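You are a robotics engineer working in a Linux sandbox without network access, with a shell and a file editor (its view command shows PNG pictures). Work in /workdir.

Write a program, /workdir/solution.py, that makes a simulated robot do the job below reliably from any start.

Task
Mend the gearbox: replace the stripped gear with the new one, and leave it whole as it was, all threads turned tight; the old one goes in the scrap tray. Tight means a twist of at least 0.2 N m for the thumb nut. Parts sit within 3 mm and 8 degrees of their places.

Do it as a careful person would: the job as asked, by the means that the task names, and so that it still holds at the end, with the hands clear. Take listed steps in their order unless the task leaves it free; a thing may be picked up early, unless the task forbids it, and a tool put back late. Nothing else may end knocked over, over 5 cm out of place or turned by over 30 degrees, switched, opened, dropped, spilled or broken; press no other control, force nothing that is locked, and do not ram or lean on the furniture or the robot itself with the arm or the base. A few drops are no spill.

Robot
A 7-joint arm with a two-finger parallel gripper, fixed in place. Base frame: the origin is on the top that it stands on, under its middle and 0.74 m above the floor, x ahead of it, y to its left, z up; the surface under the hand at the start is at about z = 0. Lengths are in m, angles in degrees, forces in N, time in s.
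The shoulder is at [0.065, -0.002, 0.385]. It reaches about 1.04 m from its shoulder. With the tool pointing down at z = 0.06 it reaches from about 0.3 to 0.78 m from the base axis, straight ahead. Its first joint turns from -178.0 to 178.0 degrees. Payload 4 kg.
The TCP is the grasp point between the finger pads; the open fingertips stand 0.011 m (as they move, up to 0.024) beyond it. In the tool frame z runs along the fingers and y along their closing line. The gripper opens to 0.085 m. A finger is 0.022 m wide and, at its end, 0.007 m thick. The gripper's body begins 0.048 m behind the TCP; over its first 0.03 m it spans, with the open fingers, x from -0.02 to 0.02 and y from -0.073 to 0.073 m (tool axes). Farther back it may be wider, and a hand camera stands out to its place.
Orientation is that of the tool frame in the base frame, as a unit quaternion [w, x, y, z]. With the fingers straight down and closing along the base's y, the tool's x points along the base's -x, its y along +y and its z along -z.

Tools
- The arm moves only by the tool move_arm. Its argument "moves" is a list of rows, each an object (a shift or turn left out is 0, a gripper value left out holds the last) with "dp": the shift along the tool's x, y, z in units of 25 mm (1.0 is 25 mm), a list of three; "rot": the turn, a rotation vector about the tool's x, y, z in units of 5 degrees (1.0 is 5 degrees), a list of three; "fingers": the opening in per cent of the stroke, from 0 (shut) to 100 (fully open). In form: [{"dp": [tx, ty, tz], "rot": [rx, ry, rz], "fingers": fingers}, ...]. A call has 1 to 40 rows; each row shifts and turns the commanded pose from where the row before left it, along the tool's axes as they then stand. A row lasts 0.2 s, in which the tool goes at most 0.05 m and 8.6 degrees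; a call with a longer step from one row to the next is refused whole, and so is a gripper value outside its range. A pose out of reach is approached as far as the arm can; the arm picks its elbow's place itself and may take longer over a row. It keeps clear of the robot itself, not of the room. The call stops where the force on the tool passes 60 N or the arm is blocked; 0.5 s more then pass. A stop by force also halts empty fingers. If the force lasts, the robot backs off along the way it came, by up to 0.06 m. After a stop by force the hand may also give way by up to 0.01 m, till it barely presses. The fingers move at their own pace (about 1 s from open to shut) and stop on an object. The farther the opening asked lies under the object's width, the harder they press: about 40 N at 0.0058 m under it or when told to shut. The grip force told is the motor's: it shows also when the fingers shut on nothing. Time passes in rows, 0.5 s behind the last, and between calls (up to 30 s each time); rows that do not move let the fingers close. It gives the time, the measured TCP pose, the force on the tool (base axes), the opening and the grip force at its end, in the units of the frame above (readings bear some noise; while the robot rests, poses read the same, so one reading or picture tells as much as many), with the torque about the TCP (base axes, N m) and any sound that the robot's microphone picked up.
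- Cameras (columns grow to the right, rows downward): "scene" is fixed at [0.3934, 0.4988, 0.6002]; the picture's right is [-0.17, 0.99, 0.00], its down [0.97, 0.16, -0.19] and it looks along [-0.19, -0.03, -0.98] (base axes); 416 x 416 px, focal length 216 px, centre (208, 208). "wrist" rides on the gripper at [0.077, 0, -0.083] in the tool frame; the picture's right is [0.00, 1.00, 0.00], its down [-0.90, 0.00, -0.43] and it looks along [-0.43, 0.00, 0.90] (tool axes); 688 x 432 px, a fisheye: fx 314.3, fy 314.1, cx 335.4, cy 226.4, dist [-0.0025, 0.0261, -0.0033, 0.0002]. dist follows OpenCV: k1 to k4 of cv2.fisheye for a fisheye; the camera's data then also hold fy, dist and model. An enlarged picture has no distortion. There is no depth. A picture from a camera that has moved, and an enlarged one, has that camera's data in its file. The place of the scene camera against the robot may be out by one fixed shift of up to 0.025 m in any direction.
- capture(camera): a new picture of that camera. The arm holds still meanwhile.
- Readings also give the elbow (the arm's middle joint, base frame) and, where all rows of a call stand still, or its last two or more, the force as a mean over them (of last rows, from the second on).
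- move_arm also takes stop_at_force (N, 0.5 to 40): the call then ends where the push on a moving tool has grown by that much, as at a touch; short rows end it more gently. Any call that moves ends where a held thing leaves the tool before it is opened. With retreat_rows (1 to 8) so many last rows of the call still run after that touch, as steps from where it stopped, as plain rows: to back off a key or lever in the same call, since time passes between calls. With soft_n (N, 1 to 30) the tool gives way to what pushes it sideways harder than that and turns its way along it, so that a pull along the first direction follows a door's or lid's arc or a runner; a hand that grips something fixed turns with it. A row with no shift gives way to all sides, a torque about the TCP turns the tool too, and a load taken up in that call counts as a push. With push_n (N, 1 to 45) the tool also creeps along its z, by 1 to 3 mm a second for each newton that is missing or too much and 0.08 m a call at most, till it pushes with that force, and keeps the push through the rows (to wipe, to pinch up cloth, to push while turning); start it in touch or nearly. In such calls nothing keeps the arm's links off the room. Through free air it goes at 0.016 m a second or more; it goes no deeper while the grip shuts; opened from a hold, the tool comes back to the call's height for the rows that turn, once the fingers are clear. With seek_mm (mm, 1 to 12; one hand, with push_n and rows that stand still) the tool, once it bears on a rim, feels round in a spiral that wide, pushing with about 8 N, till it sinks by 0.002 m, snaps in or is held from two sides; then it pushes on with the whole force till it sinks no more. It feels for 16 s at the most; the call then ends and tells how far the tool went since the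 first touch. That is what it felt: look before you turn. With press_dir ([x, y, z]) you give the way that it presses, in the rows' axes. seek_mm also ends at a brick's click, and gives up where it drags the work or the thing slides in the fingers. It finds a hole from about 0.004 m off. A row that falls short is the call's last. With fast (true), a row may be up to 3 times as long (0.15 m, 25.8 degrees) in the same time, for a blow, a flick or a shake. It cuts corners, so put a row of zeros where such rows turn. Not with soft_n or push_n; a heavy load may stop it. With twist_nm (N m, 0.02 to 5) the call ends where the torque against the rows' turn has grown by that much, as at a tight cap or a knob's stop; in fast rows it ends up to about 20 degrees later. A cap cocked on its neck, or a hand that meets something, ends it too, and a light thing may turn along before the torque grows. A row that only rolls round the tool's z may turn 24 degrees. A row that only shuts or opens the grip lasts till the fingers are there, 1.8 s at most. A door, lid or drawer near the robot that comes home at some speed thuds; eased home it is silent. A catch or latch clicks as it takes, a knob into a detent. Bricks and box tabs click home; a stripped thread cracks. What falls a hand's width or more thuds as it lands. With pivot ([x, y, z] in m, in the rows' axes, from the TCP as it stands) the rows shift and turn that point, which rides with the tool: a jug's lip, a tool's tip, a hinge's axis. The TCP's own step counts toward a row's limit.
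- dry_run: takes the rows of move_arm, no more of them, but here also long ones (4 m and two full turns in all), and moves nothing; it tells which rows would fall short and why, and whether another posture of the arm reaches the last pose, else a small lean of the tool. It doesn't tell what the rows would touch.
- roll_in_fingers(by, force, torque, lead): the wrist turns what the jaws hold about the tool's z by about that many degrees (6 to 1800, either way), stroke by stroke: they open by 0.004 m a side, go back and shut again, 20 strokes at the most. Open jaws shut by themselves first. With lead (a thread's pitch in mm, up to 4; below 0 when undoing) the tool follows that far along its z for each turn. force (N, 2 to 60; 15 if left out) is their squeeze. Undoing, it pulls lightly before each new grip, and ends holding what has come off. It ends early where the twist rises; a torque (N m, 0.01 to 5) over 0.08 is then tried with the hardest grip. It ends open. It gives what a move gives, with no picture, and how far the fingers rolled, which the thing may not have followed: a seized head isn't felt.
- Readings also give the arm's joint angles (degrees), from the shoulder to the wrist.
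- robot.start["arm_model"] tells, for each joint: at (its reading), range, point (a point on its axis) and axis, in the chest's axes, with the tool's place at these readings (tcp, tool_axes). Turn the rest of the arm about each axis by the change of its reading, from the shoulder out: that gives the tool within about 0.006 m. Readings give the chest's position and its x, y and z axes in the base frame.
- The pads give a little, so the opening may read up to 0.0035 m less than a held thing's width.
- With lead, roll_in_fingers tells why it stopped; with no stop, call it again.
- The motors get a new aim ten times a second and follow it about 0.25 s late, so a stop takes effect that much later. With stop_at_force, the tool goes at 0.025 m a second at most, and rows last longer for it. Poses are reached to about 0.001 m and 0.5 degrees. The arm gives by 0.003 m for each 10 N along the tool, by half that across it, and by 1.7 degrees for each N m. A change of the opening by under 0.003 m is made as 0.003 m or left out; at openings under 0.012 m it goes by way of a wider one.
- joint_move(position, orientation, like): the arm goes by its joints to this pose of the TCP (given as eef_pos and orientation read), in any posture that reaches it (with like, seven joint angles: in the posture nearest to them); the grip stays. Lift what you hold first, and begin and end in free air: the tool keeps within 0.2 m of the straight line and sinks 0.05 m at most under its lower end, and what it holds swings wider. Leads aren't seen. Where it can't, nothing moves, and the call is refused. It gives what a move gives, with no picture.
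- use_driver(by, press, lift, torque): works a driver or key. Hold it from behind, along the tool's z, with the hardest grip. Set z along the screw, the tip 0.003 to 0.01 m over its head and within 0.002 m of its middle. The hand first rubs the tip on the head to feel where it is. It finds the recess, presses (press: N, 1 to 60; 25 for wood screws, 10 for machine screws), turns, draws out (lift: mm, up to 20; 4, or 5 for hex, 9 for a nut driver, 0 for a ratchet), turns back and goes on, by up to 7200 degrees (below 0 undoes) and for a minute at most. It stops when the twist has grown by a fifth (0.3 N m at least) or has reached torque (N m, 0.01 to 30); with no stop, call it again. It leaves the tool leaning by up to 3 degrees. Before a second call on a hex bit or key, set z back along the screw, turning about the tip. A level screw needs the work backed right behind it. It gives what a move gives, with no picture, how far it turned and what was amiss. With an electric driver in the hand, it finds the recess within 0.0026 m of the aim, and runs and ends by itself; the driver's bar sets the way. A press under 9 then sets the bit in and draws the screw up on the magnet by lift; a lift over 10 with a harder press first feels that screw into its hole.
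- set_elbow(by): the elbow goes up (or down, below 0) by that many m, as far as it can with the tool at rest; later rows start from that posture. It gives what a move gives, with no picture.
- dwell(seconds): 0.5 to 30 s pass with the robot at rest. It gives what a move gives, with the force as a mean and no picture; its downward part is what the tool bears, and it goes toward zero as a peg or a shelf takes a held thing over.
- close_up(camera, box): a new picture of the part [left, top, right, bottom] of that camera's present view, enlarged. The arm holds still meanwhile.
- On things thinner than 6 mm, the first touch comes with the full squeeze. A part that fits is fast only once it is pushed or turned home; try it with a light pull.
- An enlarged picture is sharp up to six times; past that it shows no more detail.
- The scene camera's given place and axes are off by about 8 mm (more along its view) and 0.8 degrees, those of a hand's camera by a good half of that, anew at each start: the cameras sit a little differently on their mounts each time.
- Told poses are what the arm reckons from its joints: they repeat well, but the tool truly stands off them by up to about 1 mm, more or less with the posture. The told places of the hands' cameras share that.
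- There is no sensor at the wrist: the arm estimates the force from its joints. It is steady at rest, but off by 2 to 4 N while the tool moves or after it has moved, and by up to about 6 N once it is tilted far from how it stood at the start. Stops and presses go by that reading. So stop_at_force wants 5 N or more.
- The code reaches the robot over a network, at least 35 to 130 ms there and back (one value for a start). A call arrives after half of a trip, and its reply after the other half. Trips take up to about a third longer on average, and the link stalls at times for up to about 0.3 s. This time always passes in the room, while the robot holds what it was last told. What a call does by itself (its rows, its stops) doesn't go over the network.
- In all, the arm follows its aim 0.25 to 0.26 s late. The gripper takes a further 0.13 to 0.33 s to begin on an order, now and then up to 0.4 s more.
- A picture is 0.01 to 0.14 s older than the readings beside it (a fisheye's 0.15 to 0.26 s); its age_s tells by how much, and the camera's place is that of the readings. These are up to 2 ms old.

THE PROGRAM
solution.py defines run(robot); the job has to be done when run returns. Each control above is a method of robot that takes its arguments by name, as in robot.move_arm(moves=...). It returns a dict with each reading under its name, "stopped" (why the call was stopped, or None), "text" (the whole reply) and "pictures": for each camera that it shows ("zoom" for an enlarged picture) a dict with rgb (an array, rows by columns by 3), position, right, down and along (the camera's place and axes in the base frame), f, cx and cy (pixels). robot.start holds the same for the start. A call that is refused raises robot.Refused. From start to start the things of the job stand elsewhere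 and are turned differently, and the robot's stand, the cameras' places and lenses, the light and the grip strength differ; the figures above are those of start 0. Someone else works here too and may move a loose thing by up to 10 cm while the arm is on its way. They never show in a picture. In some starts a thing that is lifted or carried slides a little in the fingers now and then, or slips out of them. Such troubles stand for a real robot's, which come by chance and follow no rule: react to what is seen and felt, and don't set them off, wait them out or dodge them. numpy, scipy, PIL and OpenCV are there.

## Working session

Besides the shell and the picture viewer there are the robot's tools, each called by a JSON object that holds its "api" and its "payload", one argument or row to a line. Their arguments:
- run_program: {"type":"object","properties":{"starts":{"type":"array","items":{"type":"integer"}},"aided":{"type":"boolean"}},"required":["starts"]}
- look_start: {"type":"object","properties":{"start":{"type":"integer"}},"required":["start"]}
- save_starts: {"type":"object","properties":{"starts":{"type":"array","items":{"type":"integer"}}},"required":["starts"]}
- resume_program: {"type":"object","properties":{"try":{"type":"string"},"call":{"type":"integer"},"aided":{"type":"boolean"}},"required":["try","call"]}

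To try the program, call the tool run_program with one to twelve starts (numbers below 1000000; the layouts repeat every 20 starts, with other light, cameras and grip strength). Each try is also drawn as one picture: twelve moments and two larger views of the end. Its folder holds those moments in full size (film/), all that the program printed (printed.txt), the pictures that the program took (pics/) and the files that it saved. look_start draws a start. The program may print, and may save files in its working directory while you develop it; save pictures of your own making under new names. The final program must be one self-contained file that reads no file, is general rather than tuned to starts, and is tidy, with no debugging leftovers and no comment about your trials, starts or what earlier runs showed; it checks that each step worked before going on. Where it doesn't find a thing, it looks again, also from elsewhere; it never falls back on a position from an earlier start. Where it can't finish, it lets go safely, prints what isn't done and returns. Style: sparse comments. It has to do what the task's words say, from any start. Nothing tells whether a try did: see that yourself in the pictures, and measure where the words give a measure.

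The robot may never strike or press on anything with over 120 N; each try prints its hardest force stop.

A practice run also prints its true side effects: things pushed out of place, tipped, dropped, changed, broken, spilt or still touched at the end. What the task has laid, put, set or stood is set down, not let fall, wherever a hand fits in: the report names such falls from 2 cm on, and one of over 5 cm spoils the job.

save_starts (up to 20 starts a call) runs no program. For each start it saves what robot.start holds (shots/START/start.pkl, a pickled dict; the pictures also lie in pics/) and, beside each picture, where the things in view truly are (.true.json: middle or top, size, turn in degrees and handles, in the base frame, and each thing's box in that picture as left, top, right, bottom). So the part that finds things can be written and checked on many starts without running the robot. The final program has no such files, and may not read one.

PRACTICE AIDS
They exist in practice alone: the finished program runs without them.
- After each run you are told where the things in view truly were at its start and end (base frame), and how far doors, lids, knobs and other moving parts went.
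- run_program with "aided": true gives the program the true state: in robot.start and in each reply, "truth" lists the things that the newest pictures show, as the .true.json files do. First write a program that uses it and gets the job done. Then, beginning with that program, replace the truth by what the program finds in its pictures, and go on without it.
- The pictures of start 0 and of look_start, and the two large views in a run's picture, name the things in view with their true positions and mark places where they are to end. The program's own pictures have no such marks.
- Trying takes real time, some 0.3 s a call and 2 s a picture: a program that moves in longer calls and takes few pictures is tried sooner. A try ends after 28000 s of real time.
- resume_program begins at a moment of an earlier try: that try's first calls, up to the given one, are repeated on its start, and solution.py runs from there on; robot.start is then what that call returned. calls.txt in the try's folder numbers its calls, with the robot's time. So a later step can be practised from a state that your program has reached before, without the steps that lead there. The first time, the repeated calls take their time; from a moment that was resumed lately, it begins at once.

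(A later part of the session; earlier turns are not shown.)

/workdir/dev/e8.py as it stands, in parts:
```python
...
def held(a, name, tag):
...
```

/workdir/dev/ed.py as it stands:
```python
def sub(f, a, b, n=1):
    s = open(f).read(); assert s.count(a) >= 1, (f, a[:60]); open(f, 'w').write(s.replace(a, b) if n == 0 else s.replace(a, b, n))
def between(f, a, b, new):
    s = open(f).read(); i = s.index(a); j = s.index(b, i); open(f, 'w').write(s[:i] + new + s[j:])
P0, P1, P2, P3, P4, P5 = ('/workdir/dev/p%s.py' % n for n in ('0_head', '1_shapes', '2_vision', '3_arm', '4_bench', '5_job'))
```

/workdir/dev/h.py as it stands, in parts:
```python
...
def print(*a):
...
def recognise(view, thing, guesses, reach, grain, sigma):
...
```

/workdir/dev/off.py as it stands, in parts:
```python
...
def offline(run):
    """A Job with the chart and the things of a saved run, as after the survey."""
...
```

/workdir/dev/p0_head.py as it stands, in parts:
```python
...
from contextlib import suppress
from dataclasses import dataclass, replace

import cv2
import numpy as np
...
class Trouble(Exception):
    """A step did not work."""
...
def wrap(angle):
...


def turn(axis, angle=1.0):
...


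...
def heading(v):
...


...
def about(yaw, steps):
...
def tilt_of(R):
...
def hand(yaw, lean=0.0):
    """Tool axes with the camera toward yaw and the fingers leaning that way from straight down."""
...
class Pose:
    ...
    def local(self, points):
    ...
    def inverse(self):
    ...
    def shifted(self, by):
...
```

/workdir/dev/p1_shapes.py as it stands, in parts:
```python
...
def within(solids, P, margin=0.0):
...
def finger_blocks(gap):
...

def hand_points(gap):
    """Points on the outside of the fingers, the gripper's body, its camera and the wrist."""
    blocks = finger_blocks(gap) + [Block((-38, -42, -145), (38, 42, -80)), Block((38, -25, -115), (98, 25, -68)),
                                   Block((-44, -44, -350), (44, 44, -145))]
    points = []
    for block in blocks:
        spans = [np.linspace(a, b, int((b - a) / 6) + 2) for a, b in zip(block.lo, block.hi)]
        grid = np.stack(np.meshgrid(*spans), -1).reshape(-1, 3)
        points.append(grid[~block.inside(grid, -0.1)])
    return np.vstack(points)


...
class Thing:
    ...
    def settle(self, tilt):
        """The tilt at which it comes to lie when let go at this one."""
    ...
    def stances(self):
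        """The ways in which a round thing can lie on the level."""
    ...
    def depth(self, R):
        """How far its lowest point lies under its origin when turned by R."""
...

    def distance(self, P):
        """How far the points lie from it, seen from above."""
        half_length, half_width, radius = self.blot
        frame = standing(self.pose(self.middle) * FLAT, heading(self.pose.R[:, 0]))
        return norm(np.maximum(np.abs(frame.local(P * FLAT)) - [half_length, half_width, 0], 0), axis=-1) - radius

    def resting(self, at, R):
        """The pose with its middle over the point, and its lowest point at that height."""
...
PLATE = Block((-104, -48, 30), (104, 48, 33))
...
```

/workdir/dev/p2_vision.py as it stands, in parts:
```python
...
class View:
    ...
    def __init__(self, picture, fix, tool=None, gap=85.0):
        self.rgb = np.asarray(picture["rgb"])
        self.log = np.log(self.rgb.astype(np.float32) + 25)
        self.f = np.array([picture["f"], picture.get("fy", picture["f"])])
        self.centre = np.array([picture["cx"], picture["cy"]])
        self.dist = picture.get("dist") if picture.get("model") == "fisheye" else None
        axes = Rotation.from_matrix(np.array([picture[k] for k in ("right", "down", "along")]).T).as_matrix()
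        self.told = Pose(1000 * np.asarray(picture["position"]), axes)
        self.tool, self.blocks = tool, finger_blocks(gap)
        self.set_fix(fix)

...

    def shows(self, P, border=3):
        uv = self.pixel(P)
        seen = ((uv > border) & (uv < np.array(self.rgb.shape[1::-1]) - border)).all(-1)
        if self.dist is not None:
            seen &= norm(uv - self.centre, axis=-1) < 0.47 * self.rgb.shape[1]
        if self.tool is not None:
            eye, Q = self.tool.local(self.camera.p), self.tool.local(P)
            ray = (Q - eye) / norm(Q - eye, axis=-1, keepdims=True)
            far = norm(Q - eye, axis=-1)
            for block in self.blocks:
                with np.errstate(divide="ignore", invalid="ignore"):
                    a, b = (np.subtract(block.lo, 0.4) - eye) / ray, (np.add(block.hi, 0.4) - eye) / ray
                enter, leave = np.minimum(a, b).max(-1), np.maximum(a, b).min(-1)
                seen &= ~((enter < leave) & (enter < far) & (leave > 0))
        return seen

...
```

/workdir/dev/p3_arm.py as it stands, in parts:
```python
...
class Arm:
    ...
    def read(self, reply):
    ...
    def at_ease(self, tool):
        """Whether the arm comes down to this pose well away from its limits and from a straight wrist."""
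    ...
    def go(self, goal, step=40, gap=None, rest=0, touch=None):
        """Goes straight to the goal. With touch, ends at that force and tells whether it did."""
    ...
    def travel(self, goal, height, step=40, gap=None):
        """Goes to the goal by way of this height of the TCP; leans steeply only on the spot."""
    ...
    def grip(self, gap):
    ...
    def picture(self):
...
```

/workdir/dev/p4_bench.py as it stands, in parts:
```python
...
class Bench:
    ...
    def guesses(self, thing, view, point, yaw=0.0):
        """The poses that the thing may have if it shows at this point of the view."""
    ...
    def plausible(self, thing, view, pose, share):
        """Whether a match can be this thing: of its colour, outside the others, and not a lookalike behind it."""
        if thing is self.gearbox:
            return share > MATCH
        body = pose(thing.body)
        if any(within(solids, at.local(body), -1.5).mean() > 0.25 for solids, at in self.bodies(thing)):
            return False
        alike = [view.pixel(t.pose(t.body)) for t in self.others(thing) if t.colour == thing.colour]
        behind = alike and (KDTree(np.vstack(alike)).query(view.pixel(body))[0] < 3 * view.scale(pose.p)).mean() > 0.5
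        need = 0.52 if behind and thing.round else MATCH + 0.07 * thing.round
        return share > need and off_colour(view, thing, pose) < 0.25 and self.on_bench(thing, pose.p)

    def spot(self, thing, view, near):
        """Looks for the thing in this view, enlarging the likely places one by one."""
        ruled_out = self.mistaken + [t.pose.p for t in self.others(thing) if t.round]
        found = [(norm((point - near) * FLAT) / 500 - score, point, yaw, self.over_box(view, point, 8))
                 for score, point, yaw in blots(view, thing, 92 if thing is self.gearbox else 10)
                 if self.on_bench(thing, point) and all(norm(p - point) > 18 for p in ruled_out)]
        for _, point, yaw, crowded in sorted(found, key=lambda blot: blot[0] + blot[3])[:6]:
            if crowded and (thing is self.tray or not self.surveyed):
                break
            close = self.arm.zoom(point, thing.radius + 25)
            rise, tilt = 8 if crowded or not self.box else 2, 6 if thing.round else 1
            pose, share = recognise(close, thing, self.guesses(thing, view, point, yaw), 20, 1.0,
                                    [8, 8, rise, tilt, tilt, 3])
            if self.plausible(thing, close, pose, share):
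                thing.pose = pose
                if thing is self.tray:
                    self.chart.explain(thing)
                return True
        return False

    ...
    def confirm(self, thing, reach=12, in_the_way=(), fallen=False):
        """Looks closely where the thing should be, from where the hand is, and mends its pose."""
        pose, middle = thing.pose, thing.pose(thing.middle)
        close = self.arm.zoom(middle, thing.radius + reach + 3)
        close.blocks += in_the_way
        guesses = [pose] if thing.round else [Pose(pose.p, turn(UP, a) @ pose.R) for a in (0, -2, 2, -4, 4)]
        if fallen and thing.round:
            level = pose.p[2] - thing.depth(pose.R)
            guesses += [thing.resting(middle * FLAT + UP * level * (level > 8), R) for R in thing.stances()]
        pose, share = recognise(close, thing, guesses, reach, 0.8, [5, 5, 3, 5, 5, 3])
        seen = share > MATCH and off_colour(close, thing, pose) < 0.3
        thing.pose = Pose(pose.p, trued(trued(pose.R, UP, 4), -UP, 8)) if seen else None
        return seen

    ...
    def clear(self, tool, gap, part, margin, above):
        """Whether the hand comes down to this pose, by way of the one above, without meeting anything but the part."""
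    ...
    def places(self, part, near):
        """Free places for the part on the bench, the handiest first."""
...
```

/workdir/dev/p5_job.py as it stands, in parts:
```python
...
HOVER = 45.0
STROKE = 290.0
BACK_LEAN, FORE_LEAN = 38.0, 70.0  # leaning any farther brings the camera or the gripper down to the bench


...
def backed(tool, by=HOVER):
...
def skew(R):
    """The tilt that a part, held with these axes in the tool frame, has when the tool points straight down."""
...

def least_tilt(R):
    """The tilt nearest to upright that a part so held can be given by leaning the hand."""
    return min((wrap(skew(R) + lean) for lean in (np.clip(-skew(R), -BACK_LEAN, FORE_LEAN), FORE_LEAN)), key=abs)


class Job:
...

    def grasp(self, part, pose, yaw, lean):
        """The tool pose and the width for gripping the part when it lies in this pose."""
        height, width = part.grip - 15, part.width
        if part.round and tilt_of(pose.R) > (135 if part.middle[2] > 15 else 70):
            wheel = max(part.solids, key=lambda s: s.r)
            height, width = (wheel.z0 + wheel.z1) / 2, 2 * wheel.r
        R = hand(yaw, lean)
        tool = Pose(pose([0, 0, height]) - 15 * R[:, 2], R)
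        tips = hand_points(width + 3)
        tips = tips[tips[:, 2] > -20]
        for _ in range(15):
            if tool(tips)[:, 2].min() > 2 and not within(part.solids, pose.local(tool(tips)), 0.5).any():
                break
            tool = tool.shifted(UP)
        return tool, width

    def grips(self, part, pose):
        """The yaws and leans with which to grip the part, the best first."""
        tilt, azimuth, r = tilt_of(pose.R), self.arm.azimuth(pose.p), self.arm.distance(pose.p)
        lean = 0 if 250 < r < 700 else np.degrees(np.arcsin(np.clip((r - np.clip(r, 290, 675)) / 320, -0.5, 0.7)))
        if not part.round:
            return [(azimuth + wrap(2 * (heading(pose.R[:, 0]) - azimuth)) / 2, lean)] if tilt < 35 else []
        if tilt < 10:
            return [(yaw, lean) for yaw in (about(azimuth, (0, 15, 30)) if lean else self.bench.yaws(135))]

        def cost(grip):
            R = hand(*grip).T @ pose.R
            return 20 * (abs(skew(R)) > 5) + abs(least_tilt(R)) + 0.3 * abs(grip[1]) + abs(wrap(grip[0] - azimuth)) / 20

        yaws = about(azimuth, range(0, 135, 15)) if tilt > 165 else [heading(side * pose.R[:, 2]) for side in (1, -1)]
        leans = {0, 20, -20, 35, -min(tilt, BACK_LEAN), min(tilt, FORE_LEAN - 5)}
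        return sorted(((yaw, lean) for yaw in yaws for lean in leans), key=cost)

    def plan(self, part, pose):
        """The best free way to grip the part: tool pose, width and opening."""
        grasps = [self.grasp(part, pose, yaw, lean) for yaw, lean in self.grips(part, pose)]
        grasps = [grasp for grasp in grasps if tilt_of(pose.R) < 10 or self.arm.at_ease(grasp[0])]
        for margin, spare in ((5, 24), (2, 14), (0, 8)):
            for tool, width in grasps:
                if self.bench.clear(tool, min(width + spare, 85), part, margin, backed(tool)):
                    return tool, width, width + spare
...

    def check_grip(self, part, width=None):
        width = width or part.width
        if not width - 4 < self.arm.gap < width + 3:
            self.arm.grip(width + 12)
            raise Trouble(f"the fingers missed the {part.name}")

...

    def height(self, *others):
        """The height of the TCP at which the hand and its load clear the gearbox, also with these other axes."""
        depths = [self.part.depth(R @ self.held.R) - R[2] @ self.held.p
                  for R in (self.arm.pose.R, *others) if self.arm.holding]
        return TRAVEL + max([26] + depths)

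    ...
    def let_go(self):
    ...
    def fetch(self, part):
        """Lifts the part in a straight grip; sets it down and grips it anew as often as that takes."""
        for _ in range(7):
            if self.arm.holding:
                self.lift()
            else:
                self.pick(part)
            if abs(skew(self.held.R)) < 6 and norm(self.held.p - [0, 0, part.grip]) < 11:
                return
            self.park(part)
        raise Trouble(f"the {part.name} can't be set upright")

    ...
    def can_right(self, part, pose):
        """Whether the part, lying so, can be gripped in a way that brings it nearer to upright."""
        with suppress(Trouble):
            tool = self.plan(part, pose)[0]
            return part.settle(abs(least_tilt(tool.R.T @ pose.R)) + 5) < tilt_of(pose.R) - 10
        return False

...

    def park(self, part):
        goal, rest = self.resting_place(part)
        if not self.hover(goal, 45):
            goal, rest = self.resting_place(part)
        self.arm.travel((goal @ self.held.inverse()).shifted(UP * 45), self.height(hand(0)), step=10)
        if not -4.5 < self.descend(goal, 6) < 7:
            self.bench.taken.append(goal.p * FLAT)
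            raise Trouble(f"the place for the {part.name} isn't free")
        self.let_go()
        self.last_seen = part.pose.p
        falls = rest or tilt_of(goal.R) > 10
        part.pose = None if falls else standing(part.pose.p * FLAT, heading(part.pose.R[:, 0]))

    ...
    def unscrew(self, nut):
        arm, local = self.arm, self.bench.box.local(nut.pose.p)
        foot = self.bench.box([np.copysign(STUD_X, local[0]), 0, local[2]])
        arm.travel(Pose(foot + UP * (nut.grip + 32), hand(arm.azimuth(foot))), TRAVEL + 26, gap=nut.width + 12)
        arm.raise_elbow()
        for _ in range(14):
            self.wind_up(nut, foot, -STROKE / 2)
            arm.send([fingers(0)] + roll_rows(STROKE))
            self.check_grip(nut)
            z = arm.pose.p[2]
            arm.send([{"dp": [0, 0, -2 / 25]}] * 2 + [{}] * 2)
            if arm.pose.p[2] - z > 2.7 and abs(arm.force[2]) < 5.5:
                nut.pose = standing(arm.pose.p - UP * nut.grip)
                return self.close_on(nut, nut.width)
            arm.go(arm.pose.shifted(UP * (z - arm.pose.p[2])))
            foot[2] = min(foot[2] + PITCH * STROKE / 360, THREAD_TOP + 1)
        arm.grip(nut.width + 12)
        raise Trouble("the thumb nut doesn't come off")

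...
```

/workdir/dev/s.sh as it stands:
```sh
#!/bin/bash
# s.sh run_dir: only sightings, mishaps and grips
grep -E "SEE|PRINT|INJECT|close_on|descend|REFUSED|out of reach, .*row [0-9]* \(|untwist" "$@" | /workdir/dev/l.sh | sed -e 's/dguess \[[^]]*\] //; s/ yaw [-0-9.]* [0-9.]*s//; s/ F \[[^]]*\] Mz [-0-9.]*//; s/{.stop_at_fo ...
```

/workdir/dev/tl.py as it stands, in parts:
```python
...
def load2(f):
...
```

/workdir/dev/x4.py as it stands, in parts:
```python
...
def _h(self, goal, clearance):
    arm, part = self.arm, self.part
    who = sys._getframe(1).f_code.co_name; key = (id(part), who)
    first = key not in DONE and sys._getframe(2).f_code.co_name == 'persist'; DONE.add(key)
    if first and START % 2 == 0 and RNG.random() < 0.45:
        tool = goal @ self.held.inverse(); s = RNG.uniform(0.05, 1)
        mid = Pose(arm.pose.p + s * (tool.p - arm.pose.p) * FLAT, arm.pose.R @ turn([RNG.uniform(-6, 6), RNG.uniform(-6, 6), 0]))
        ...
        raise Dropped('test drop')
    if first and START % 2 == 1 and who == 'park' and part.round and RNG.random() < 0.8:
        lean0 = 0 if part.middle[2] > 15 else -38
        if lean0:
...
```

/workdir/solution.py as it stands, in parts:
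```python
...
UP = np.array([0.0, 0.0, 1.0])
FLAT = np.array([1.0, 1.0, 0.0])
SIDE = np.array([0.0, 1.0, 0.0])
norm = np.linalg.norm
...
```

```bash
cd /workdir && python3 - <<'EOF'
exec(open('/workdir/dev/ed.py').read())
sub(P0, "from dataclasses import dataclass, replace\n", "from dataclasses import dataclass, replace\nfrom functools import lru_cache\n")
sub(P1, "def hand_points(gap):", "@lru_cache(64)\ndef hand_points(gap):")
sub(P1, '''    def distance(self, P):''', '''    def level(self, pose):
        """The height of what it lies on."""
        z = pose.p[2] - self.depth(pose.R)
        return next((known for known in (0, PLATE.hi[2]) if abs(z - known) < 7), z)

    def distance(self, P):''')
sub(P2, "        self.tool, self.blocks = tool, finger_blocks(gap)\n", "        self.tool, self.blocks, self.ranges = tool, finger_blocks(gap), None\n")
sub(P2, '''    def shows(self, P, border=3):''', '''    def screen(self, bodies, point):
        """Notes where the bodies stand in front of the point's surroundings, in an enlarged picture."""
        uv = np.stack(np.meshgrid(*[np.arange(0, n, 8) for n in self.rgb.shape[1::-1]]), -1)
        rays = np.dstack([(uv + 0.5 - self.centre) / self.f, np.ones(uv.shape[:2])]) @ self.camera.R.T
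        self.ranges = np.full(uv.shape[:2], 1e4, np.float32)
        bodies = [(solids, pose) for solids, pose in bodies if norm(pose.p - point) < 200]
        for distance in self.camera.local(point)[2] + np.arange(10, -115, -2.5):
            for solids, pose in bodies:
                self.ranges[within(solids, pose.local(self.camera.p + distance * rays), 0.5)] = distance

    def shows(self, P, border=3):''')
sub(P2, '''        if self.tool is not None:
            eye, Q''', '''        if self.ranges is not None:
            u, v = np.clip(uv / 8 + 0.5, 0, np.array(self.ranges.shape[::-1]) - 1).astype(int).T
            seen &= self.camera.local(P)[:, 2] < self.ranges[v, u] + 8
        if self.tool is not None:
            eye, Q''')
sub(P4, '''            rise, tilt = 8 if crowded''', '''            if crowded:
                close.screen(self.bodies(thing), point)
            rise, tilt = 8 if crowded''')
sub(P4, '''        if fallen and thing.round:
            level = pose.p[2] - thing.depth(pose.R)
            guesses += [thing.resting(middle * FLAT + UP * level * (level > 8), R) for R in thing.stances()]
''', '''        if fallen:
            close.screen(self.bodies(thing), middle)
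        if fallen and thing.round:
            guesses += [thing.resting(middle * FLAT + UP * thing.level(pose), R) for R in thing.stances()]
''')
sub(P4, '''        return share > need and off_colour''', '''        if view.ranges is not None and view.shows(body).mean() < 0.4:
            return False
        return share > need and off_colour''')

between(P5, "    def grasp(self", "    def check_grip(self", '''    def grasp(self, part, pose, yaw, lean):
        """The tool pose and the width for gripping the part when it lies in this pose."""
        R, centre, width = hand(yaw, lean), pose([0, 0, part.grip - 15]), part.width
        if askew(R.T @ pose.R):
            across = (part.skin - part.middle) @ pose.R.T @ R[:, 1]
            centre, width = pose(part.middle) + R[:, 1] * (across.max() + across.min()) / 2, np.ptp(across)
        elif part.round and tilt_of(pose.R) > (135 if part.middle[2] > 15 else 70):
            wheel = max(part.solids, key=lambda s: s.r)
            centre, width = pose([0, 0, (wheel.z0 + wheel.z1) / 2]), 2 * wheel.r
        tool, floor = Pose(centre - 15 * R[:, 2], R), part.level(pose) + 2
        tips = hand_points(round(width + 3))
        tips = tips[tips[:, 2] > -20]
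        for _ in range(15):
            if tool(tips)[:, 2].min() > floor and not within(part.solids, pose.local(tool(tips)), 0.5).any():
                break
            tool = tool.shifted(UP)
        return tool, width

    def grips(self, part, pose):
        """Lists of yaws and leans with which to grip the part, the best first."""
        tilt, azimuth, r = tilt_of(pose.R), self.arm.azimuth(pose.p), self.arm.distance(pose.p)
        lean = 0 if 250 < r < 700 else np.degrees(np.arcsin(np.clip((r - np.clip(r, 290, 675)) / 320, -0.5, 0.7)))
        yaws = self.bench.yaws(135)
        if not part.round:
            if tilt < 35:
                yield [(azimuth + wrap(2 * (heading(pose.R[:, 0]) - azimuth)) / 2, lean)]
            return
        if tilt < 10:
            yield [(yaw, lean) for yaw in (about(azimuth, (0, 15, 30)) if lean else yaws)]

        def cost(grip):
            R = hand(*grip).T @ pose.R
            return 20 * (abs(skew(R)) > 5) + abs(least_tilt(R)) + 0.3 * abs(grip[1]) + abs(wrap(grip[0] - azimuth)) / 20

        along = [heading(side * pose.R[:, 2]) for side in (1, -1)] if 10 <= tilt < 165 else yaws
        leans = {0, 20, -20, 35, -min(tilt, BACK_LEAN), min(tilt, FORE_LEAN - 5)}
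        for options in (sorted(product(along, leans), key=cost), product(about(along[0], (90, 60, 120)), (0, 20, 35))):
            yield [(yaw, lean) for yaw, lean in options
                   if self.arm.at_ease(Pose(pose(part.middle) - 15 * hand(yaw, lean)[:, 2], hand(yaw, lean)))]

    def plan(self, part, pose):
        """The best free way to grip the part: tool pose, width and opening."""
        for grips in self.grips(part, pose):
            grasps = [self.grasp(part, pose, yaw, lean) for yaw, lean in grips]
            for (margin, spare), (tool, width) in product(((5, 24), (1.5, 14), (0, 8)), grasps):
                gap = min(round(width + spare), 85)
                if self.bench.clear(tool, gap, part, margin, backed(tool)):
                    return tool, width, gap
        raise Trouble(f"there is no way to grip the {part.name}")

''')
sub(P0, "from functools import lru_cache\n", "from functools import lru_cache\nfrom itertools import product\n")
sub(P5, "def least_tilt(R):", '''def askew(R):
    """Whether a part so held has its axis toward a finger."""
    return abs(R[1, 2]) > 0.3


def least_tilt(R):''')
between(P5, "    def check_grip(self", "    def height(self", '''    def check_grip(self, part, width, slack=4):
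        if not width - slack < self.arm.gap < width + slack:
            self.arm.grip(width + 12)
            raise Trouble(f"the fingers missed the {part.name}")

    def close_on(self, part, width):
        arm = self.arm
        arm.grip(0)
        self.held = arm.pose.inverse() @ part.pose
        self.check_grip(part, width, width - 5 if askew(self.held.R) else 4)
        if not askew(self.held.R):
            axis = (arm.pose.R[2] if tilt_of(part.pose.R) < 10 else self.held.R[:, 2]) * [1, 0, 1]
            axis /= norm(axis)
            middle = self.held(part.middle) * [1, 0, 1]
            self.held = Pose(middle - axis * part.middle[2], np.array([np.cross(axis, SIDE), -SIDE, axis]).T)
        self.part, part.pose, arm.holding = part, None, arm.gap

''')
sub(P5, "self.check_grip(nut)", "self.check_grip(nut, nut.width)", 0)
sub(P5, '''            if abs(skew(self.held.R)) < 6 and norm(self.held.p - [0, 0, part.grip]) < 11:
                return
            self.park(part)
''', '''            if tilt_of(-self.held.R) < 6 and norm(self.held.p - [0, 0, part.grip]) < 11:
                return
            self.park(part)
''')
sub(P5, '''    def park(self, part):
''', '''    def put_aside(self, part):
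        """Sets a part down in the open, however it is held."""
        arm, bench = self.arm, self.bench
        for spot in bench.places(part, arm.pose.p):
            tool = Pose(spot + 25 * UP, hand(arm.azimuth(spot)))
            if bench.clear(tool, 85, part, 15, tool.shifted(HOVER * UP)):
                arm.travel(tool.shifted(UP * (2 * part.radius)), self.height(tool.R) + 15, step=25)
                arm.go(tool, step=4, touch=6)
                self.let_go()
                part.pose, self.last_seen = None, spot
                return
        raise Trouble(f"there is no place to put the {part.name}")

    def park(self, part):
        if askew(self.held.R):
            return self.put_aside(part)
''')
sub(P5, "            return part.settle(abs(least_tilt(tool.R.T @ pose.R)) + 5) < tilt_of(pose.R) - 10", "            R = tool.R.T @ pose.R\n            return not askew(R) and part.settle(abs(least_tilt(R)) + 5) < tilt_of(pose.R) - 10")
sub(P5, "            tool = self.plan(part, pose)[0]\n            R = tool.R.T @ pose.R\n", "            R = self.plan(part, pose)[0].R.T @ pose.R\n")
EOF
cat > dev/t16.py <<'EOF'
exec(open('/workdir/dev/off.py').read())
import multiprocessing as mp
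for run in ('015_start10','015_start18','015_start32'):
    job=offline(run); b=job.bench; nut=b.nuts[1 if run[-2:]=='10' else 0]; nut.pose=None
    if run[-2:]=='10': b.nuts[0].pose=None
    for f in sorted(glob.glob(f'runs/{run}/*spot_thumb*.pkl'))[:12]:
        v=load2(f); t0=time.time()
        if len(v.guesses)>60: v.screen(b.bodies(nut),v.guesses[0].p*FLAT+10*UP)
        t1=time.time(); pose,share=recognise(v,nut,v.guesses,*v.d['args'])
        print(int(bool(b.plausible(nut,v,pose,share))),'%.2f'%share,b.box.local(pose.p).astype(int),'%d %.1f %.1f'%(tilt_of(pose.R),t1-t0,time.time()-t1),end=' | ')
    print()
job=offline('015_start32'); b=job.bench; nut=b.nuts[0]; nut.pose=None
def one(a):
    x,y=a; out=''
    for R in (np.eye(3),turn(SIDE,180),turn(UP,(x*7+y*13)%360)@turn(SIDE,90)):
        z=33 if abs(x)<104 and abs(y)<48 else 0
        pose=nut.resting(b.box([x,y,z]),R)
        if any(within(s,p.local(pose(nut.skin)),-.3).any() for s,p in b.bodies(nut)): out+=' '; continue
        try: t=job.plan(nut,pose)[0]; out+='a' if askew(t.R.T@pose.R) else '.'
        except Trouble: out+='X'
    return out
xs=range(-140,141,14); ys=(80,65,40,30,15,0,-15,-30,-40,-65,-80)
t0=time.time()
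with mp.Pool(2) as P: res=P.map(one,[(x,y) for y in ys for x in xs])
for i,y in enumerate(ys): print('%4d'%y,*[''.join(r[k] for r in res[i*len(xs):(i+1)*len(xs)])+'  |' for k in range(3)])
print(time.time()-t0)
EOF
OMP_NUM_THREADS=1 python3 dev/t16.py
```

```text
0 0.24 [-61  30  47] 89 0.2 0.8 | 0 0.36 [-49   6  74] 88 0.2 0.8 | 0 0.31 [-62  26  48] 88 0.2 0.9 | 0 0.30 [-45   6  45] 90 0.2 0.8 | 0 0.28 [-44 -14 107] 94 0.2 0.9 | 0 0.19 [ 190 -262    5] 53 0.0 0.5 | 0 0.23 [-53  22  13] 88 0.2 0.9 | 0 0.22 [-61  31  28] 1 0.2 0.8 | 0 0.42 [-519 -647   13] 90 0.0 0.7 | 0 0.25 [-47   7  45] 87 0.2 0.8 | 0 0.32 [-48   5  72] 90 0.2 0.9 | 0 0.42 [-500 -661   13] 89 0.0 0.7 | 
0 0.62 [85  0 87] 1 0.2 0.7 | 0 0.39 [-49   5  68] 92 0.2 0.8 | 0 0.59 [86  0 88] 0 0.2 0.7 | 0 0.29 [-63  26  46] 89 0.2 0.8 | 0 0.40 [-152  479   13] 90 0.0 0.8 | 0 0.62 [86  0 87] 1 0.2 0.6 | 0 0.38 [-49   6  71] 89 0.2 0.8 | 0 0.39 [-169  456   13] 93 0.0 0.6 | 0 0.34 [-30 -20  73] 92 0.2 0.8 | 0 0.61 [86  0 87] 0 0.2 0.7 | 0 0.32 [-44 -13 100] 94 0.2 0.8 | 0 0.41 [-61  28  46] 88 0.2 0.8 | 
1 0.65 [-86 -18  50] 179 0.2 0.8 | 0 0.36 [-44  24  47] 91 0.2 0.9 | 0 0.65 [86  0 86] 0 0.2 0.7 | 0 0.41 [-21  -3 101] 89 0.2 0.8 | 0 0.19 [198 446   5] 46 0.0 0.7 | 1 0.47 [-83 -17  33] 6 0.2 0.5 | 1 0.64 [-86 -18  50] 179 0.2 0.7 | 0 0.34 [-38   6  47] 91 0.1 0.6 | 0 0.66 [86  0 86] 0 0.2 0.6 | 0 0.42 [-17  -3 100] 88 0.1 0.6 | 1 0.64 [-86 -19  52] 179 0.2 0.8 | 0 0.68 [86  0 87] 0 0.2 0.6 | 
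  80 .....................  | .....................  | ..a.a.a.aa.a.a.a.a...  |
  65 .....................  | .....................  | .a.aX.aXXXaXXaXX.aa..  |
  40 .. ........XX..... ..  | .. ........XX..... ..  | aa .a.aaaXXX.aXaa. Xa  |
  30 .X ....XXXXXXXXX.. X.  | .X .....XXXXXXX... X.  | aX a.a.        Xa. X.  |
  15 XX . X   X XX XX . X.  | XX . X   X XX XX . X.  | aX X X           . X.  |
   0 XX        X   X    ..  | .X        X   X    X.  | X                   .  |
 -15 XX . X   X XX XX . X.  | .X . X   X XX XX . X.  | X  a             a  .  |
 -30 .X ....XXXXXXXXX.. X.  | .X .....XXXXXXX... X.  | aX .a.         X.a X.  |
 -40 .. ........XX..... ..  | .. ............... ..  | .X a.a.a.a.XXaXaa. a.  |
 -65 .....................  | .....................  | .a.aXXXaXXaXX.aXX.a..  |
 -80 .....................  | .....................  | ...a.a.a.aa.a.a.a.a..  |
51.011765480041504
```

```bash
cd /workdir && python3 - <<'EOF'
exec(open('/workdir/dev/ed.py').read())
sub(P5, "product(about(along[0], (90, 60, 120)), (0, 20, 35))", "product(yaws, (0, 20, 35))")
sub(P5, '''            for (margin, spare), (tool, width) in product(((5, 24), (1.5, 14), (0, 8)), grasps):
                gap = min(round(width + spare), 85)
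''', '''            for (margin, spare, higher), (tool, width) in product(ROOM, grasps):
                tool, gap = tool.shifted(higher * UP), min(round(width + spare), 85)
''')
sub(P5, "STROKE = 290.0\n", "STROKE = 290.0\nROOM = (5, 24, 0), (1.5, 14, 0), (0, 8, 0), (0, 8, 4)  # margin, spare opening and extra height of a grip\n")
sub('/workdir/dev/x4.py', "RNG.random() < 0.45:", "RNG.random() < (0.45 if part.name != 'thumb nut' else 0.0 if who == 'park' else 0.3):")
sub('/workdir/dev/x4.py', "part.round and RNG.random() < 0.8:", "part.round and part.name != 'thumb nut' and RNG.random() < 0.9:")
EOF
dev/mk.sh h.py x4.py
```

```text
1450 ../solution.py
```

{"api": "run_program", "payload": {
  "starts": [2,10,18,24,32,34,40,46,5,9,11,17],
  "aided": true
}}

```text
start 2: the program ran to its end; ended at 690 s after 352 calls; force stops 0; side effects: none; picture: runs/016_start2/film.png
truly, at the start (base frame, m): new gear middle [0.404, 0.149, 0.025], turned 106.0 degrees; black gear middle [0.372, 0.264, 0.064], turned -135.0 degrees; blue gear middle [0.344, 0.236, 0.061], turned -132.0 degrees; encoder disc middle [0.344, 0.236, 0.077], turned -135.0 degrees; bearing bridge middle [0.372, 0.264, 0.093], turned -135.0 degrees; thumb nut middle [0.433, 0.325, 0.097], turned -135.0 degrees; thumb nut middle [0.311, 0.204, 0.097], turned -135.0 degrees; stripped gear middle [0.4, 0.293, 0.059], turned -135.0 degrees; scrap top [0.598, 0.42, 0.004], turned -135.0 degrees
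truly, at the end (base frame, m): new gear middle [0.404, 0.149, 0.025], turned 106.0 degrees; black gear middle [0.545, 0.552, 0.017], turned 22.0 degrees; blue gear middle [0.372, 0.522, 0.009], turned 144.0 degrees; encoder disc middle [0.421, 0.442, 0.007], turned -109.0 degrees; bearing bridge middle [0.287, 0.392, 0.008], turned -134.0 degrees; thumb nut middle [0.506, 0.342, 0.009], turned -117.0 degrees; thumb nut middle [0.294, 0.328, 0.009], turned -98.0 degrees; stripped gear middle [0.4, 0.292, 0.059], turned -135.0 degrees; scrap top [0.598, 0.42, 0.004], turned -135.0 degrees; scrap tray middle [0.598, 0.42, 0.014], turned -135.0 degrees
encoder disc: test drop
blue gear: test drop
black gear: test drop
black gear: the fingers missed the black gear
black gear: the fingers missed the black gear
black gear: the fingers missed the black gear
black gear: the fingers missed the black gear
black gear: the fingers missed the black gear
black gear: the fingers missed the black gear
black gear: the fingers missed the black gear
black gear: the fingers missed the black gear
black gear: the fingers missed the black gear
Stopped: the black gear can't be managed.
Not done: taking off the black gear; scrapping the stripped gear; fitting the new gear; fitting the black gear; fitting the blue gear; fitting the encoder disc; fitting the bridge; fitting the thumb nut; fitting the thumb nut; checking the scrap tray.

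start 10: the program ran to its end; ended at 756 s after 448 calls; force stops 0; side effects: none; picture: runs/016_start10/film.png
truly, at the start (base frame, m): new gear middle [0.39, -0.18, 0.025], turned 59.0 degrees; black gear middle [0.45, -0.076, 0.064], turned -180.0 degrees; blue gear middle [0.41, -0.076, 0.061], turned -177.0 degrees; encoder disc middle [0.41, -0.076, 0.077], turned -180.0 degrees; bearing bridge middle [0.45, -0.076, 0.093], turned 180.0 degrees; thumb nut middle [0.536, -0.076, 0.097], turned 180.0 degrees; thumb nut middle [0.364, -0.076, 0.097], turned 180.0 degrees; stripped gear middle [0.49, -0.076, 0.059], turned -180.0 degrees; scrap top [0.72, -0.126, 0.004], turned -180.0 degrees
truly, at the end (base frame, m): new gear middle [0.49, -0.076, 0.059], turned 59.0 degrees; black gear middle [0.45, -0.076, 0.064], turned -180.0 degrees; blue gear middle [0.41, -0.076, 0.061], turned -177.0 degrees; encoder disc middle [0.41, -0.076, 0.077], turned -180.0 degrees; bearing bridge middle [0.491, -0.016, 0.008], turned -175.0 degrees; thumb nut middle [0.601, -0.036, 0.009], turned 128.0 degrees; thumb nut middle [0.462, 0.024, 0.009], turned -151.0 degrees; stripped gear middle [0.72, -0.125, 0.029], turned -180.0 degrees; scrap top [0.72, -0.126, 0.004], turned 180.0 degrees
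encoder disc: test drop
black gear: test drop
encoder disc: test drop
bridge: test drop
bridge: there is no way to grip the bridge
bridge: there is no way to grip the bridge
bridge: there is no way to grip the bridge
bridge: there is no way to grip the bridge
bridge: there is no way to grip the bridge
bridge: there is no way to grip the bridge
bridge: there is no way to grip the bridge
bridge: there is no way to grip the bridge
bridge: there is no way to grip the bridge
Stopped: the bridge can't be managed.
Not done: fitting the bridge; fitting the thumb nut; fitting the thumb nut; checking the scrap tray.

start 18: the program ran to its end; ended at 351 s after 171 calls; force stops 0; side effects: none; picture: runs/016_start18/film.png
truly, at the start (base frame, m): new gear middle [0.345, -0.183, 0.025], turned 28.0 degrees; black gear middle [0.45, -0.076, 0.064], turned -180.0 degrees; blue gear middle [0.41, -0.076, 0.061], turned -177.0 degrees; encoder disc middle [0.41, -0.076, 0.077], turned 180.0 degrees; bearing bridge middle [0.45, -0.076, 0.093], turned 180.0 degrees; thumb nut middle [0.536, -0.076, 0.097], turned 180.0 degrees; thumb nut middle [0.364, -0.076, 0.097], turned 180.0 degrees; stripped gear middle [0.49, -0.076, 0.059], turned 180.0 degrees; scrap top [0.72, -0.126, 0.004], turned 180.0 degrees; leaflet middle [0.363, -0.394, 0.133], turned -178.0 degrees; notebook middle [0.02, -0.401, 0.007], turned -94.0 degrees
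truly, at the end (base frame, m): new gear middle [0.345, -0.183, 0.025], turned 28.0 degrees; black gear middle [0.45, -0.076, 0.064], turned -180.0 degrees; blue gear middle [0.41, -0.076, 0.061], turned -177.0 degrees; encoder disc middle [0.41, -0.076, 0.077], turned 179.0 degrees; bearing bridge middle [0.473, -0.002, 0.008], turned -169.0 degrees; thumb nut middle [0.6, -0.117, 0.009], turned -157.0 degrees; thumb nut middle [0.459, 0.024, 0.009], turned -154.0 degrees; stripped gear middle [0.49, -0.076, 0.059], turned 180.0 degrees; scrap top [0.72, -0.126, 0.004], turned 180.0 degrees; leaflet middle [0.363, -0.394, 0.133], turned -178.0 degrees; scrap tray middle [0.72, -0.126, 0.014], turned 180.0 degrees
bridge: test drop
bridge: there is no way to grip the bridge
bridge: there is no way to grip the bridge
bridge: there is no way to grip the bridge
bridge: there is no way to grip the bridge
bridge: there is no way to grip the bridge
bridge: there is no way to grip the bridge
bridge: there is no way to grip the bridge
bridge: there is no way to grip the bridge
bridge: there is no way to grip the bridge
Stopped: the bridge can't be managed.
Not done: taking off the bridge; taking off the encoder disc; taking off the blue gear; taking off the black gear; scrapping the stripped gear; fitting the new gear; fitting the black gear; fitting the blue gear; fitting the encoder disc; fitting the bridge; fitting the thumb nut; fitting the thumb nut; checking the scrap tray.

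start 24: the program ran to its end; ended at 956 s after 430 calls; force stops 0; side effects: none; picture: runs/016_start24/film.png
truly, at the start (base frame, m): new gear middle [0.218, -0.799, 0.025], turned -171.0 degrees; black gear middle [0.126, -0.5, 0.064], turned -90.0 degrees; blue gear middle [0.126, -0.54, 0.061], turned -87.0 degrees; encoder disc middle [0.126, -0.54, 0.077], turned -90.0 degrees; bearing bridge middle [0.126, -0.5, 0.093], turned -90.0 degrees; thumb nut middle [0.126, -0.414, 0.097], turned -90.0 degrees; thumb nut middle [0.126, -0.586, 0.097], turned -90.0 degrees; stripped gear middle [0.126, -0.46, 0.059], turned -90.0 degrees; scrap top [0.176, -0.23, 0.004], turned -90.0 degrees; leaflet middle [0.398, -0.416, 0.133], turned -104.0 degrees; scrap tray middle [0.176, -0.23, 0.014], turned -90.0 degrees
truly, at the end (base frame, m): new gear middle [0.126, -0.46, 0.059], turned 108.0 degrees; black gear middle [0.126, -0.5, 0.064], turned 100.0 degrees; blue gear middle [0.126, -0.54, 0.061], turned -87.0 degrees; encoder disc middle [0.126, -0.54, 0.077], turned -150.0 degrees; bearing bridge middle [0.126, -0.5, 0.092], turned -90.0 degrees; thumb nut middle [0.126, -0.414, 0.097], turned -97.0 degrees; thumb nut middle [0.126, -0.586, 0.097], turned -93.0 degrees; stripped gear middle [0.174, -0.23, 0.029], turned -90.0 degrees; scrap top [0.176, -0.23, 0.004], turned -90.0 degrees; leaflet middle [0.413, -0.413, 0.133], turned -101.0 degrees
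new gear: test drop
black gear: test drop
encoder disc: test drop
The gearbox is mended.

start 32: the program ran to its end; ended at 951 s after 690 calls; force stops 0; side effects: none; picture: runs/016_start32/film.png
truly, at the start (base frame, m): new gear middle [0.049, -0.804, 0.025], turned -124.0 degrees; black gear middle [0.026, -0.5, 0.064], turned -90.0 degrees; blue gear middle [0.026, -0.54, 0.061], turned -87.0 degrees; encoder disc middle [0.026, -0.54, 0.077], turned -90.0 degrees; bearing bridge middle [0.026, -0.5, 0.093], turned -90.0 degrees; thumb nut middle [0.026, -0.414, 0.097], turned -90.0 degrees; thumb nut middle [0.026, -0.586, 0.097], turned -90.0 degrees; stripped gear middle [0.026, -0.46, 0.059], turned -90.0 degrees; scrap top [0.076, -0.23, 0.004], turned -90.0 degrees; leaflet middle [0.278, -0.394, 0.133], turned -81.0 degrees
truly, at the end (base frame, m): new gear middle [-0.102, -0.56, 0.019], turned -79.0 degrees; black gear middle [0.067, -0.67, 0.021], turned -90.0 degrees; blue gear middle [-0.084, -0.341, 0.009], turned -87.0 degrees; encoder disc middle [-0.084, -0.621, 0.007], turned -90.0 degrees; bearing bridge middle [-0.124, -0.481, 0.008], turned -90.0 degrees; thumb nut middle [-0.094, -0.412, 0.011], turned -85.0 degrees; thumb nut middle [-0.013, -0.651, 0.009], turned -73.0 degrees; stripped gear middle [0.075, -0.231, 0.029], turned -90.0 degrees; scrap top [0.076, -0.23, 0.004], turned -90.0 degrees
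bridge: test drop
new gear: test drop
new gear: the new gear is not to be seen
new gear: the fingers missed the new gear
new gear: the new gear is not to be seen
new gear: the new gear is not to be seen
new gear: the new gear is not to be seen
new gear: the new gear is not to be seen
new gear: the new gear is not to be seen
new gear: the new gear is not to be seen
new gear: the new gear is not to be seen
Stopped: the new gear can't be managed.
Not done: fitting the new gear; fitting the black gear; fitting the blue gear; fitting the encoder disc; fitting the bridge; fitting the thumb nut; fitting the thumb nut; checking the scrap tray.

start 34: the program ran to its end; ended at 910 s after 410 calls; force stops 0; side effects: none; picture: runs/016_start34/film.png
truly, at the start (base frame, m): new gear middle [0.213, -0.488, 0.025], turned 171.0 degrees; black gear middle [0.126, -0.5, 0.064], turned -90.0 degrees; blue gear middle [0.126, -0.54, 0.061], turned -87.0 degrees; encoder disc middle [0.126, -0.54, 0.077], turned -90.0 degrees; bearing bridge middle [0.126, -0.5, 0.093], turned -90.0 degrees; thumb nut middle [0.126, -0.414, 0.097], turned -90.0 degrees; thumb nut middle [0.126, -0.586, 0.097], turned -90.0 degrees; stripped gear middle [0.126, -0.46, 0.059], turned -90.0 degrees; scrap top [0.176, -0.23, 0.004], turned -90.0 degrees; leaflet middle [0.416, -0.429, 0.133], turned -88.0 degrees; scrap tray middle [0.176, -0.23, 0.014], turned -90.0 degrees
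truly, at the end (base frame, m): new gear middle [0.126, -0.46, 0.059], turned 171.0 degrees; black gear middle [0.126, -0.5, 0.064], turned -93.0 degrees; blue gear middle [0.126, -0.54, 0.061], turned -88.0 degrees; encoder disc middle [0.126, -0.54, 0.077], turned 46.0 degrees; bearing bridge middle [0.126, -0.5, 0.092], turned -90.0 degrees; thumb nut middle [0.126, -0.414, 0.097], turned -95.0 degrees; thumb nut middle [0.126, -0.586, 0.097], turned -175.0 degrees; stripped gear middle [0.176, -0.23, 0.029], turned -90.0 degrees; scrap top [0.176, -0.23, 0.004], turned -90.0 degrees; leaflet middle [0.416, -0.429, 0.133], turned -88.0 degrees
bridge: test drop
black gear: it slipped out of the fingers
encoder disc: test drop
bridge: test drop
The gearbox is mended.

start 40: the program ran to its end; ended at 1 s after 1 calls; force stops 0; side effects: none; picture: runs/016_start40/film.png
truly, at the start (base frame, m): new gear middle [0.114, 0.255, 0.025], turned 3.0 degrees; black gear middle [0.301, 0.335, 0.064], turned -135.0 degrees; blue gear middle [0.273, 0.307, 0.061], turned -132.0 degrees; encoder disc middle [0.273, 0.307, 0.077], turned -135.0 degrees; bearing bridge middle [0.301, 0.335, 0.093], turned -135.0 degrees; thumb nut middle [0.362, 0.396, 0.097], turned -135.0 degrees; thumb nut middle [0.24, 0.274, 0.097], turned -135.0 degrees; stripped gear middle [0.33, 0.363, 0.059], turned -135.0 degrees; scrap top [0.528, 0.491, 0.004], turned -135.0 degrees
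truly, at the end (base frame, m): new gear middle [0.114, 0.255, 0.025], turned 3.0 degrees; black gear middle [0.301, 0.335, 0.064], turned -135.0 degrees; blue gear middle [0.273, 0.307, 0.061], turned -132.0 degrees; encoder disc middle [0.273, 0.307, 0.077], turned -135.0 degrees; bearing bridge middle [0.301, 0.335, 0.093], turned -135.0 degrees; thumb nut middle [0.362, 0.396, 0.097], turned -135.0 degrees; thumb nut middle [0.24, 0.274, 0.097], turned -135.0 degrees; stripped gear middle [0.33, 0.363, 0.059], turned -135.0 degrees; scrap top [0.528, 0.491, 0.004], turned -135.0 degrees
Stopped: the arm didn't get there: stopped in row 1: the arm was blocked (arm near the robot's body); the commanded pose is now the measured one.
Not done: finding the parts.

start 46: the program ran to its end; ended at 672 s after 612 calls; force stops 0; side effects: none; picture: runs/016_start46/film.png
truly, at the start (base frame, m): new gear middle [0.448, -0.165, 0.025], turned 138.0 degrees; black gear middle [0.45, -0.076, 0.064], turned -180.0 degrees; blue gear middle [0.41, -0.076, 0.061], turned -177.0 degrees; encoder disc middle [0.41, -0.076, 0.077], turned -180.0 degrees; bearing bridge middle [0.45, -0.076, 0.093], turned 180.0 degrees; thumb nut middle [0.536, -0.076, 0.097], turned 180.0 degrees; thumb nut middle [0.364, -0.076, 0.097], turned 180.0 degrees; stripped gear middle [0.49, -0.076, 0.059], turned -180.0 degrees; scrap top [0.72, -0.126, 0.004], turned -180.0 degrees; leaflet middle [0.369, -0.388, 0.133], turned 175.0 degrees
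truly, at the end (base frame, m): new gear middle [0.448, -0.165, 0.025], turned 138.0 degrees; black gear middle [0.45, -0.076, 0.064], turned -180.0 degrees; blue gear middle [0.41, -0.076, 0.061], turned -177.0 degrees; encoder disc middle [0.41, -0.076, 0.077], turned -174.0 degrees; bearing bridge middle [0.6, 0.033, 0.008], turned 179.0 degrees; thumb nut middle [0.599, -0.038, 0.009], turned 137.0 degrees; thumb nut middle [0.467, 0.024, 0.011], turned -143.0 degrees; stripped gear middle [0.49, -0.076, 0.059], turned -180.0 degrees; scrap top [0.72, -0.126, 0.004], turned -180.0 degrees; leaflet middle [0.369, -0.388, 0.133], turned 175.0 degrees
bridge: test drop
encoder disc: it slipped out of the fingers
encoder disc: the encoder disc is not to be seen
encoder disc: the encoder disc is not to be seen
encoder disc: the encoder disc is not to be seen
encoder disc: the encoder disc is not to be seen
encoder disc: the encoder disc is not to be seen
encoder disc: the encoder disc is not to be seen
encoder disc: the encoder disc is not to be seen
encoder disc: the encoder disc is not to be seen
encoder disc: the encoder disc is not to be seen
Stopped: the encoder disc can't be managed.
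Not done: taking off the encoder disc; taking off the blue gear; taking off the black gear; scrapping the stripped gear; fitting the new gear; fitting the black gear; fitting the blue gear; fitting the encoder disc; fitting the bridge; fitting the thumb nut; fitting the thumb nut; checking the scrap tray.

start 5: the program ran to its end; ended at 1437 s after 811 calls; force stops 0; side effects: none; picture: runs/016_start5/film.png
truly, at the start (base frame, m): new gear middle [0.124, -0.681, 0.025], turned 153.0 degrees; black gear middle [0.126, -0.5, 0.064], turned -90.0 degrees; blue gear middle [0.126, -0.54, 0.061], turned -87.0 degrees; encoder disc middle [0.126, -0.54, 0.077], turned -90.0 degrees; bearing bridge middle [0.126, -0.5, 0.093], turned -90.0 degrees; thumb nut middle [0.126, -0.414, 0.097], turned -90.0 degrees; thumb nut middle [0.126, -0.586, 0.097], turned -90.0 degrees; stripped gear middle [0.126, -0.46, 0.059], turned -90.0 degrees; scrap top [0.176, -0.23, 0.004], turned -90.0 degrees
truly, at the end (base frame, m): new gear middle [0.124, -0.681, 0.025], turned 153.0 degrees; black gear middle [0.126, -0.5, 0.064], turned -90.0 degrees; blue gear middle [-0.014, -0.505, 0.018], turned -27.0 degrees; encoder disc middle [-0.053, -0.572, 0.007], turned 113.0 degrees; bearing bridge middle [0.016, -0.55, 0.008], turned -90.0 degrees; thumb nut middle [0.025, -0.411, 0.009], turned -83.0 degrees; thumb nut middle [0.067, -0.651, 0.009], turned -67.0 degrees; stripped gear middle [0.126, -0.46, 0.059], turned -90.0 degrees; scrap top [0.176, -0.23, 0.004], turned -90.0 degrees
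encoder disc: test lay
blue gear: test lay
blue gear: the blue gear is not to be seen
blue gear: the blue gear is not to be seen
blue gear: the blue gear is not to be seen
blue gear: the blue gear can't be made out from close by
blue gear: the blue gear can't be made out from close by
blue gear: the blue gear can't be made out from close by
blue gear: the blue gear is not to be seen
blue gear: the blue gear can't be made out from close by
blue gear: the blue gear is not to be seen
Stopped: the blue gear can't be managed.
Not done: taking off the blue gear; taking off the black gear; scrapping the stripped gear; fitting the new gear; fitting the black gear; fitting the blue gear; fitting the encoder disc; fitting the bridge; fitting the thumb nut; fitting the thumb nut; checking the scrap tray.

start 9: the program ran to its end; ended at 535 s after 258 calls; force stops 0; side effects: none; picture: runs/016_start9/film.png
truly, at the start (base frame, m): new gear middle [0.071, -0.716, 0.025], turned 70.0 degrees; black gear middle [0.126, -0.5, 0.064], turned -90.0 degrees; blue gear middle [0.126, -0.54, 0.061], turned -87.0 degrees; encoder disc middle [0.126, -0.54, 0.077], turned -90.0 degrees; bearing bridge middle [0.126, -0.5, 0.093], turned -90.0 degrees; thumb nut middle [0.126, -0.414, 0.097], turned -90.0 degrees; thumb nut middle [0.126, -0.586, 0.097], turned -90.0 degrees; stripped gear middle [0.126, -0.46, 0.059], turned -90.0 degrees; scrap top [0.176, -0.23, 0.004], turned -90.0 degrees
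truly, at the end (base frame, m): new gear middle [0.071, -0.716, 0.025], turned 70.0 degrees; black gear middle [0.126, -0.5, 0.064], turned -90.0 degrees; blue gear middle [0.126, -0.54, 0.061], turned -87.0 degrees; encoder disc middle [-0.084, -0.616, 0.007], turned -98.0 degrees; bearing bridge middle [0.016, -0.549, 0.008], turned -90.0 degrees; thumb nut middle [0.026, -0.411, 0.009], turned -83.0 degrees; thumb nut middle [0.086, -0.651, 0.009], turned -82.0 degrees; stripped gear middle [0.126, -0.46, 0.059], turned -90.0 degrees; scrap top [0.176, -0.23, 0.004], turned -90.0 degrees
encoder disc: test lay
encoder disc: the place for the encoder disc isn't free
encoder disc: the place for the encoder disc isn't free
encoder disc: the place for the encoder disc isn't free
encoder disc: the place for the encoder disc isn't free
encoder disc: there is no place to put the encoder disc
encoder disc: there is no place to put the encoder disc
encoder disc: there is no place to put the encoder disc
encoder disc: there is no place to put the encoder disc
encoder disc: there is no place to put the encoder disc
Stopped: the encoder disc can't be managed.
Not done: taking off the encoder disc; taking off the blue gear; taking off the black gear; scrapping the stripped gear; fitting the new gear; fitting the black gear; fitting the blue gear; fitting the encoder disc; fitting the bridge; fitting the thumb nut; fitting the thumb nut; checking the scrap tray.

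start 11: the program ran to its end; ended at 923 s after 419 calls; force stops 0; side effects: none; picture: runs/016_start11/film.png
truly, at the start (base frame, m): new gear middle [0.495, -0.175, 0.025], turned 172.0 degrees; black gear middle [0.45, -0.076, 0.064], turned -180.0 degrees; blue gear middle [0.41, -0.076, 0.061], turned -177.0 degrees; encoder disc middle [0.41, -0.076, 0.077], turned 180.0 degrees; bearing bridge middle [0.45, -0.076, 0.093], turned 180.0 degrees; thumb nut middle [0.536, -0.076, 0.097], turned 180.0 degrees; thumb nut middle [0.364, -0.076, 0.097], turned 180.0 degrees; stripped gear middle [0.49, -0.076, 0.059], turned 180.0 degrees; scrap top [0.72, -0.126, 0.004], turned 180.0 degrees
truly, at the end (base frame, m): new gear middle [0.49, -0.076, 0.059], turned 172.0 degrees; black gear middle [0.45, -0.076, 0.064], turned -180.0 degrees; blue gear middle [0.41, -0.076, 0.061], turned 23.0 degrees; encoder disc middle [0.41, -0.076, 0.077], turned 83.0 degrees; bearing bridge middle [0.45, -0.076, 0.092], turned -180.0 degrees; thumb nut middle [0.536, -0.076, 0.097], turned 178.0 degrees; thumb nut middle [0.364, -0.076, 0.097], turned -179.0 degrees; stripped gear middle [0.721, -0.125, 0.029], turned -180.0 degrees; scrap top [0.72, -0.126, 0.004], turned 180.0 degrees; leaflet middle [0.52, -0.351, 0.133], turned -171.0 degrees; scrap tray middle [0.72, -0.126, 0.014], turned 180.0 degrees
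encoder disc: test lay
blue gear: test lay
The gearbox is mended.

start 17: the program ran to its end; ended at 2787 s after 2084 calls; force stops 0; side effects: none; picture: runs/016_start17/film.png
truly, at the start (base frame, m): new gear middle [0.114, -0.75, 0.025], turned 17.0 degrees; black gear middle [0.126, -0.5, 0.064], turned -90.0 degrees; blue gear middle [0.126, -0.54, 0.061], turned -87.0 degrees; encoder disc middle [0.126, -0.54, 0.077], turned -90.0 degrees; bearing bridge middle [0.126, -0.5, 0.093], turned -90.0 degrees; thumb nut middle [0.126, -0.414, 0.097], turned -90.0 degrees; thumb nut middle [0.126, -0.586, 0.097], turned -90.0 degrees; stripped gear middle [0.126, -0.46, 0.059], turned -90.0 degrees; scrap top [0.176, -0.23, 0.004], turned -90.0 degrees; leaflet middle [0.391, -0.522, 0.133], turned -90.0 degrees; scrap tray middle [0.176, -0.23, 0.014], turned -90.0 degrees
truly, at the end (base frame, m): new gear middle [0.114, -0.75, 0.025], turned 17.0 degrees; black gear middle [-0.023, -0.574, 0.028], turned -31.0 degrees; blue gear middle [-0.054, -0.473, 0.009], turned 67.0 degrees; encoder disc middle [-0.034, -0.391, 0.007], turned 125.0 degrees; bearing bridge middle [0.016, -0.552, 0.008], turned -90.0 degrees; thumb nut middle [0.026, -0.412, 0.009], turned -80.0 degrees; thumb nut middle [0.088, -0.651, 0.009], turned -80.0 degrees; stripped gear middle [0.126, -0.46, 0.059], turned -90.0 degrees; scrap top [0.176, -0.23, 0.004], turned -90.0 degrees
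encoder disc: test lay
blue gear: test lay
black gear: test lay
black gear: the black gear is not to be seen
black gear: the black gear is not to be seen
black gear: the black gear can't be made out from close by
black gear: the black gear is not to be seen
black gear: the black gear can't be made out from close by
black gear: the black gear can't be made out from close by
black gear: the black gear is not to be seen
black gear: the black gear can't be made out from close by
black gear: the black gear is not to be seen
Stopped: the black gear can't be managed.
Not done: taking off the black gear; scrapping the stripped gear; fitting the new gear; fitting the black gear; fitting the blue gear; fitting the encoder disc; fitting the bridge; fitting the thumb nut; fitting the thumb nut; checking the scrap tray.
```

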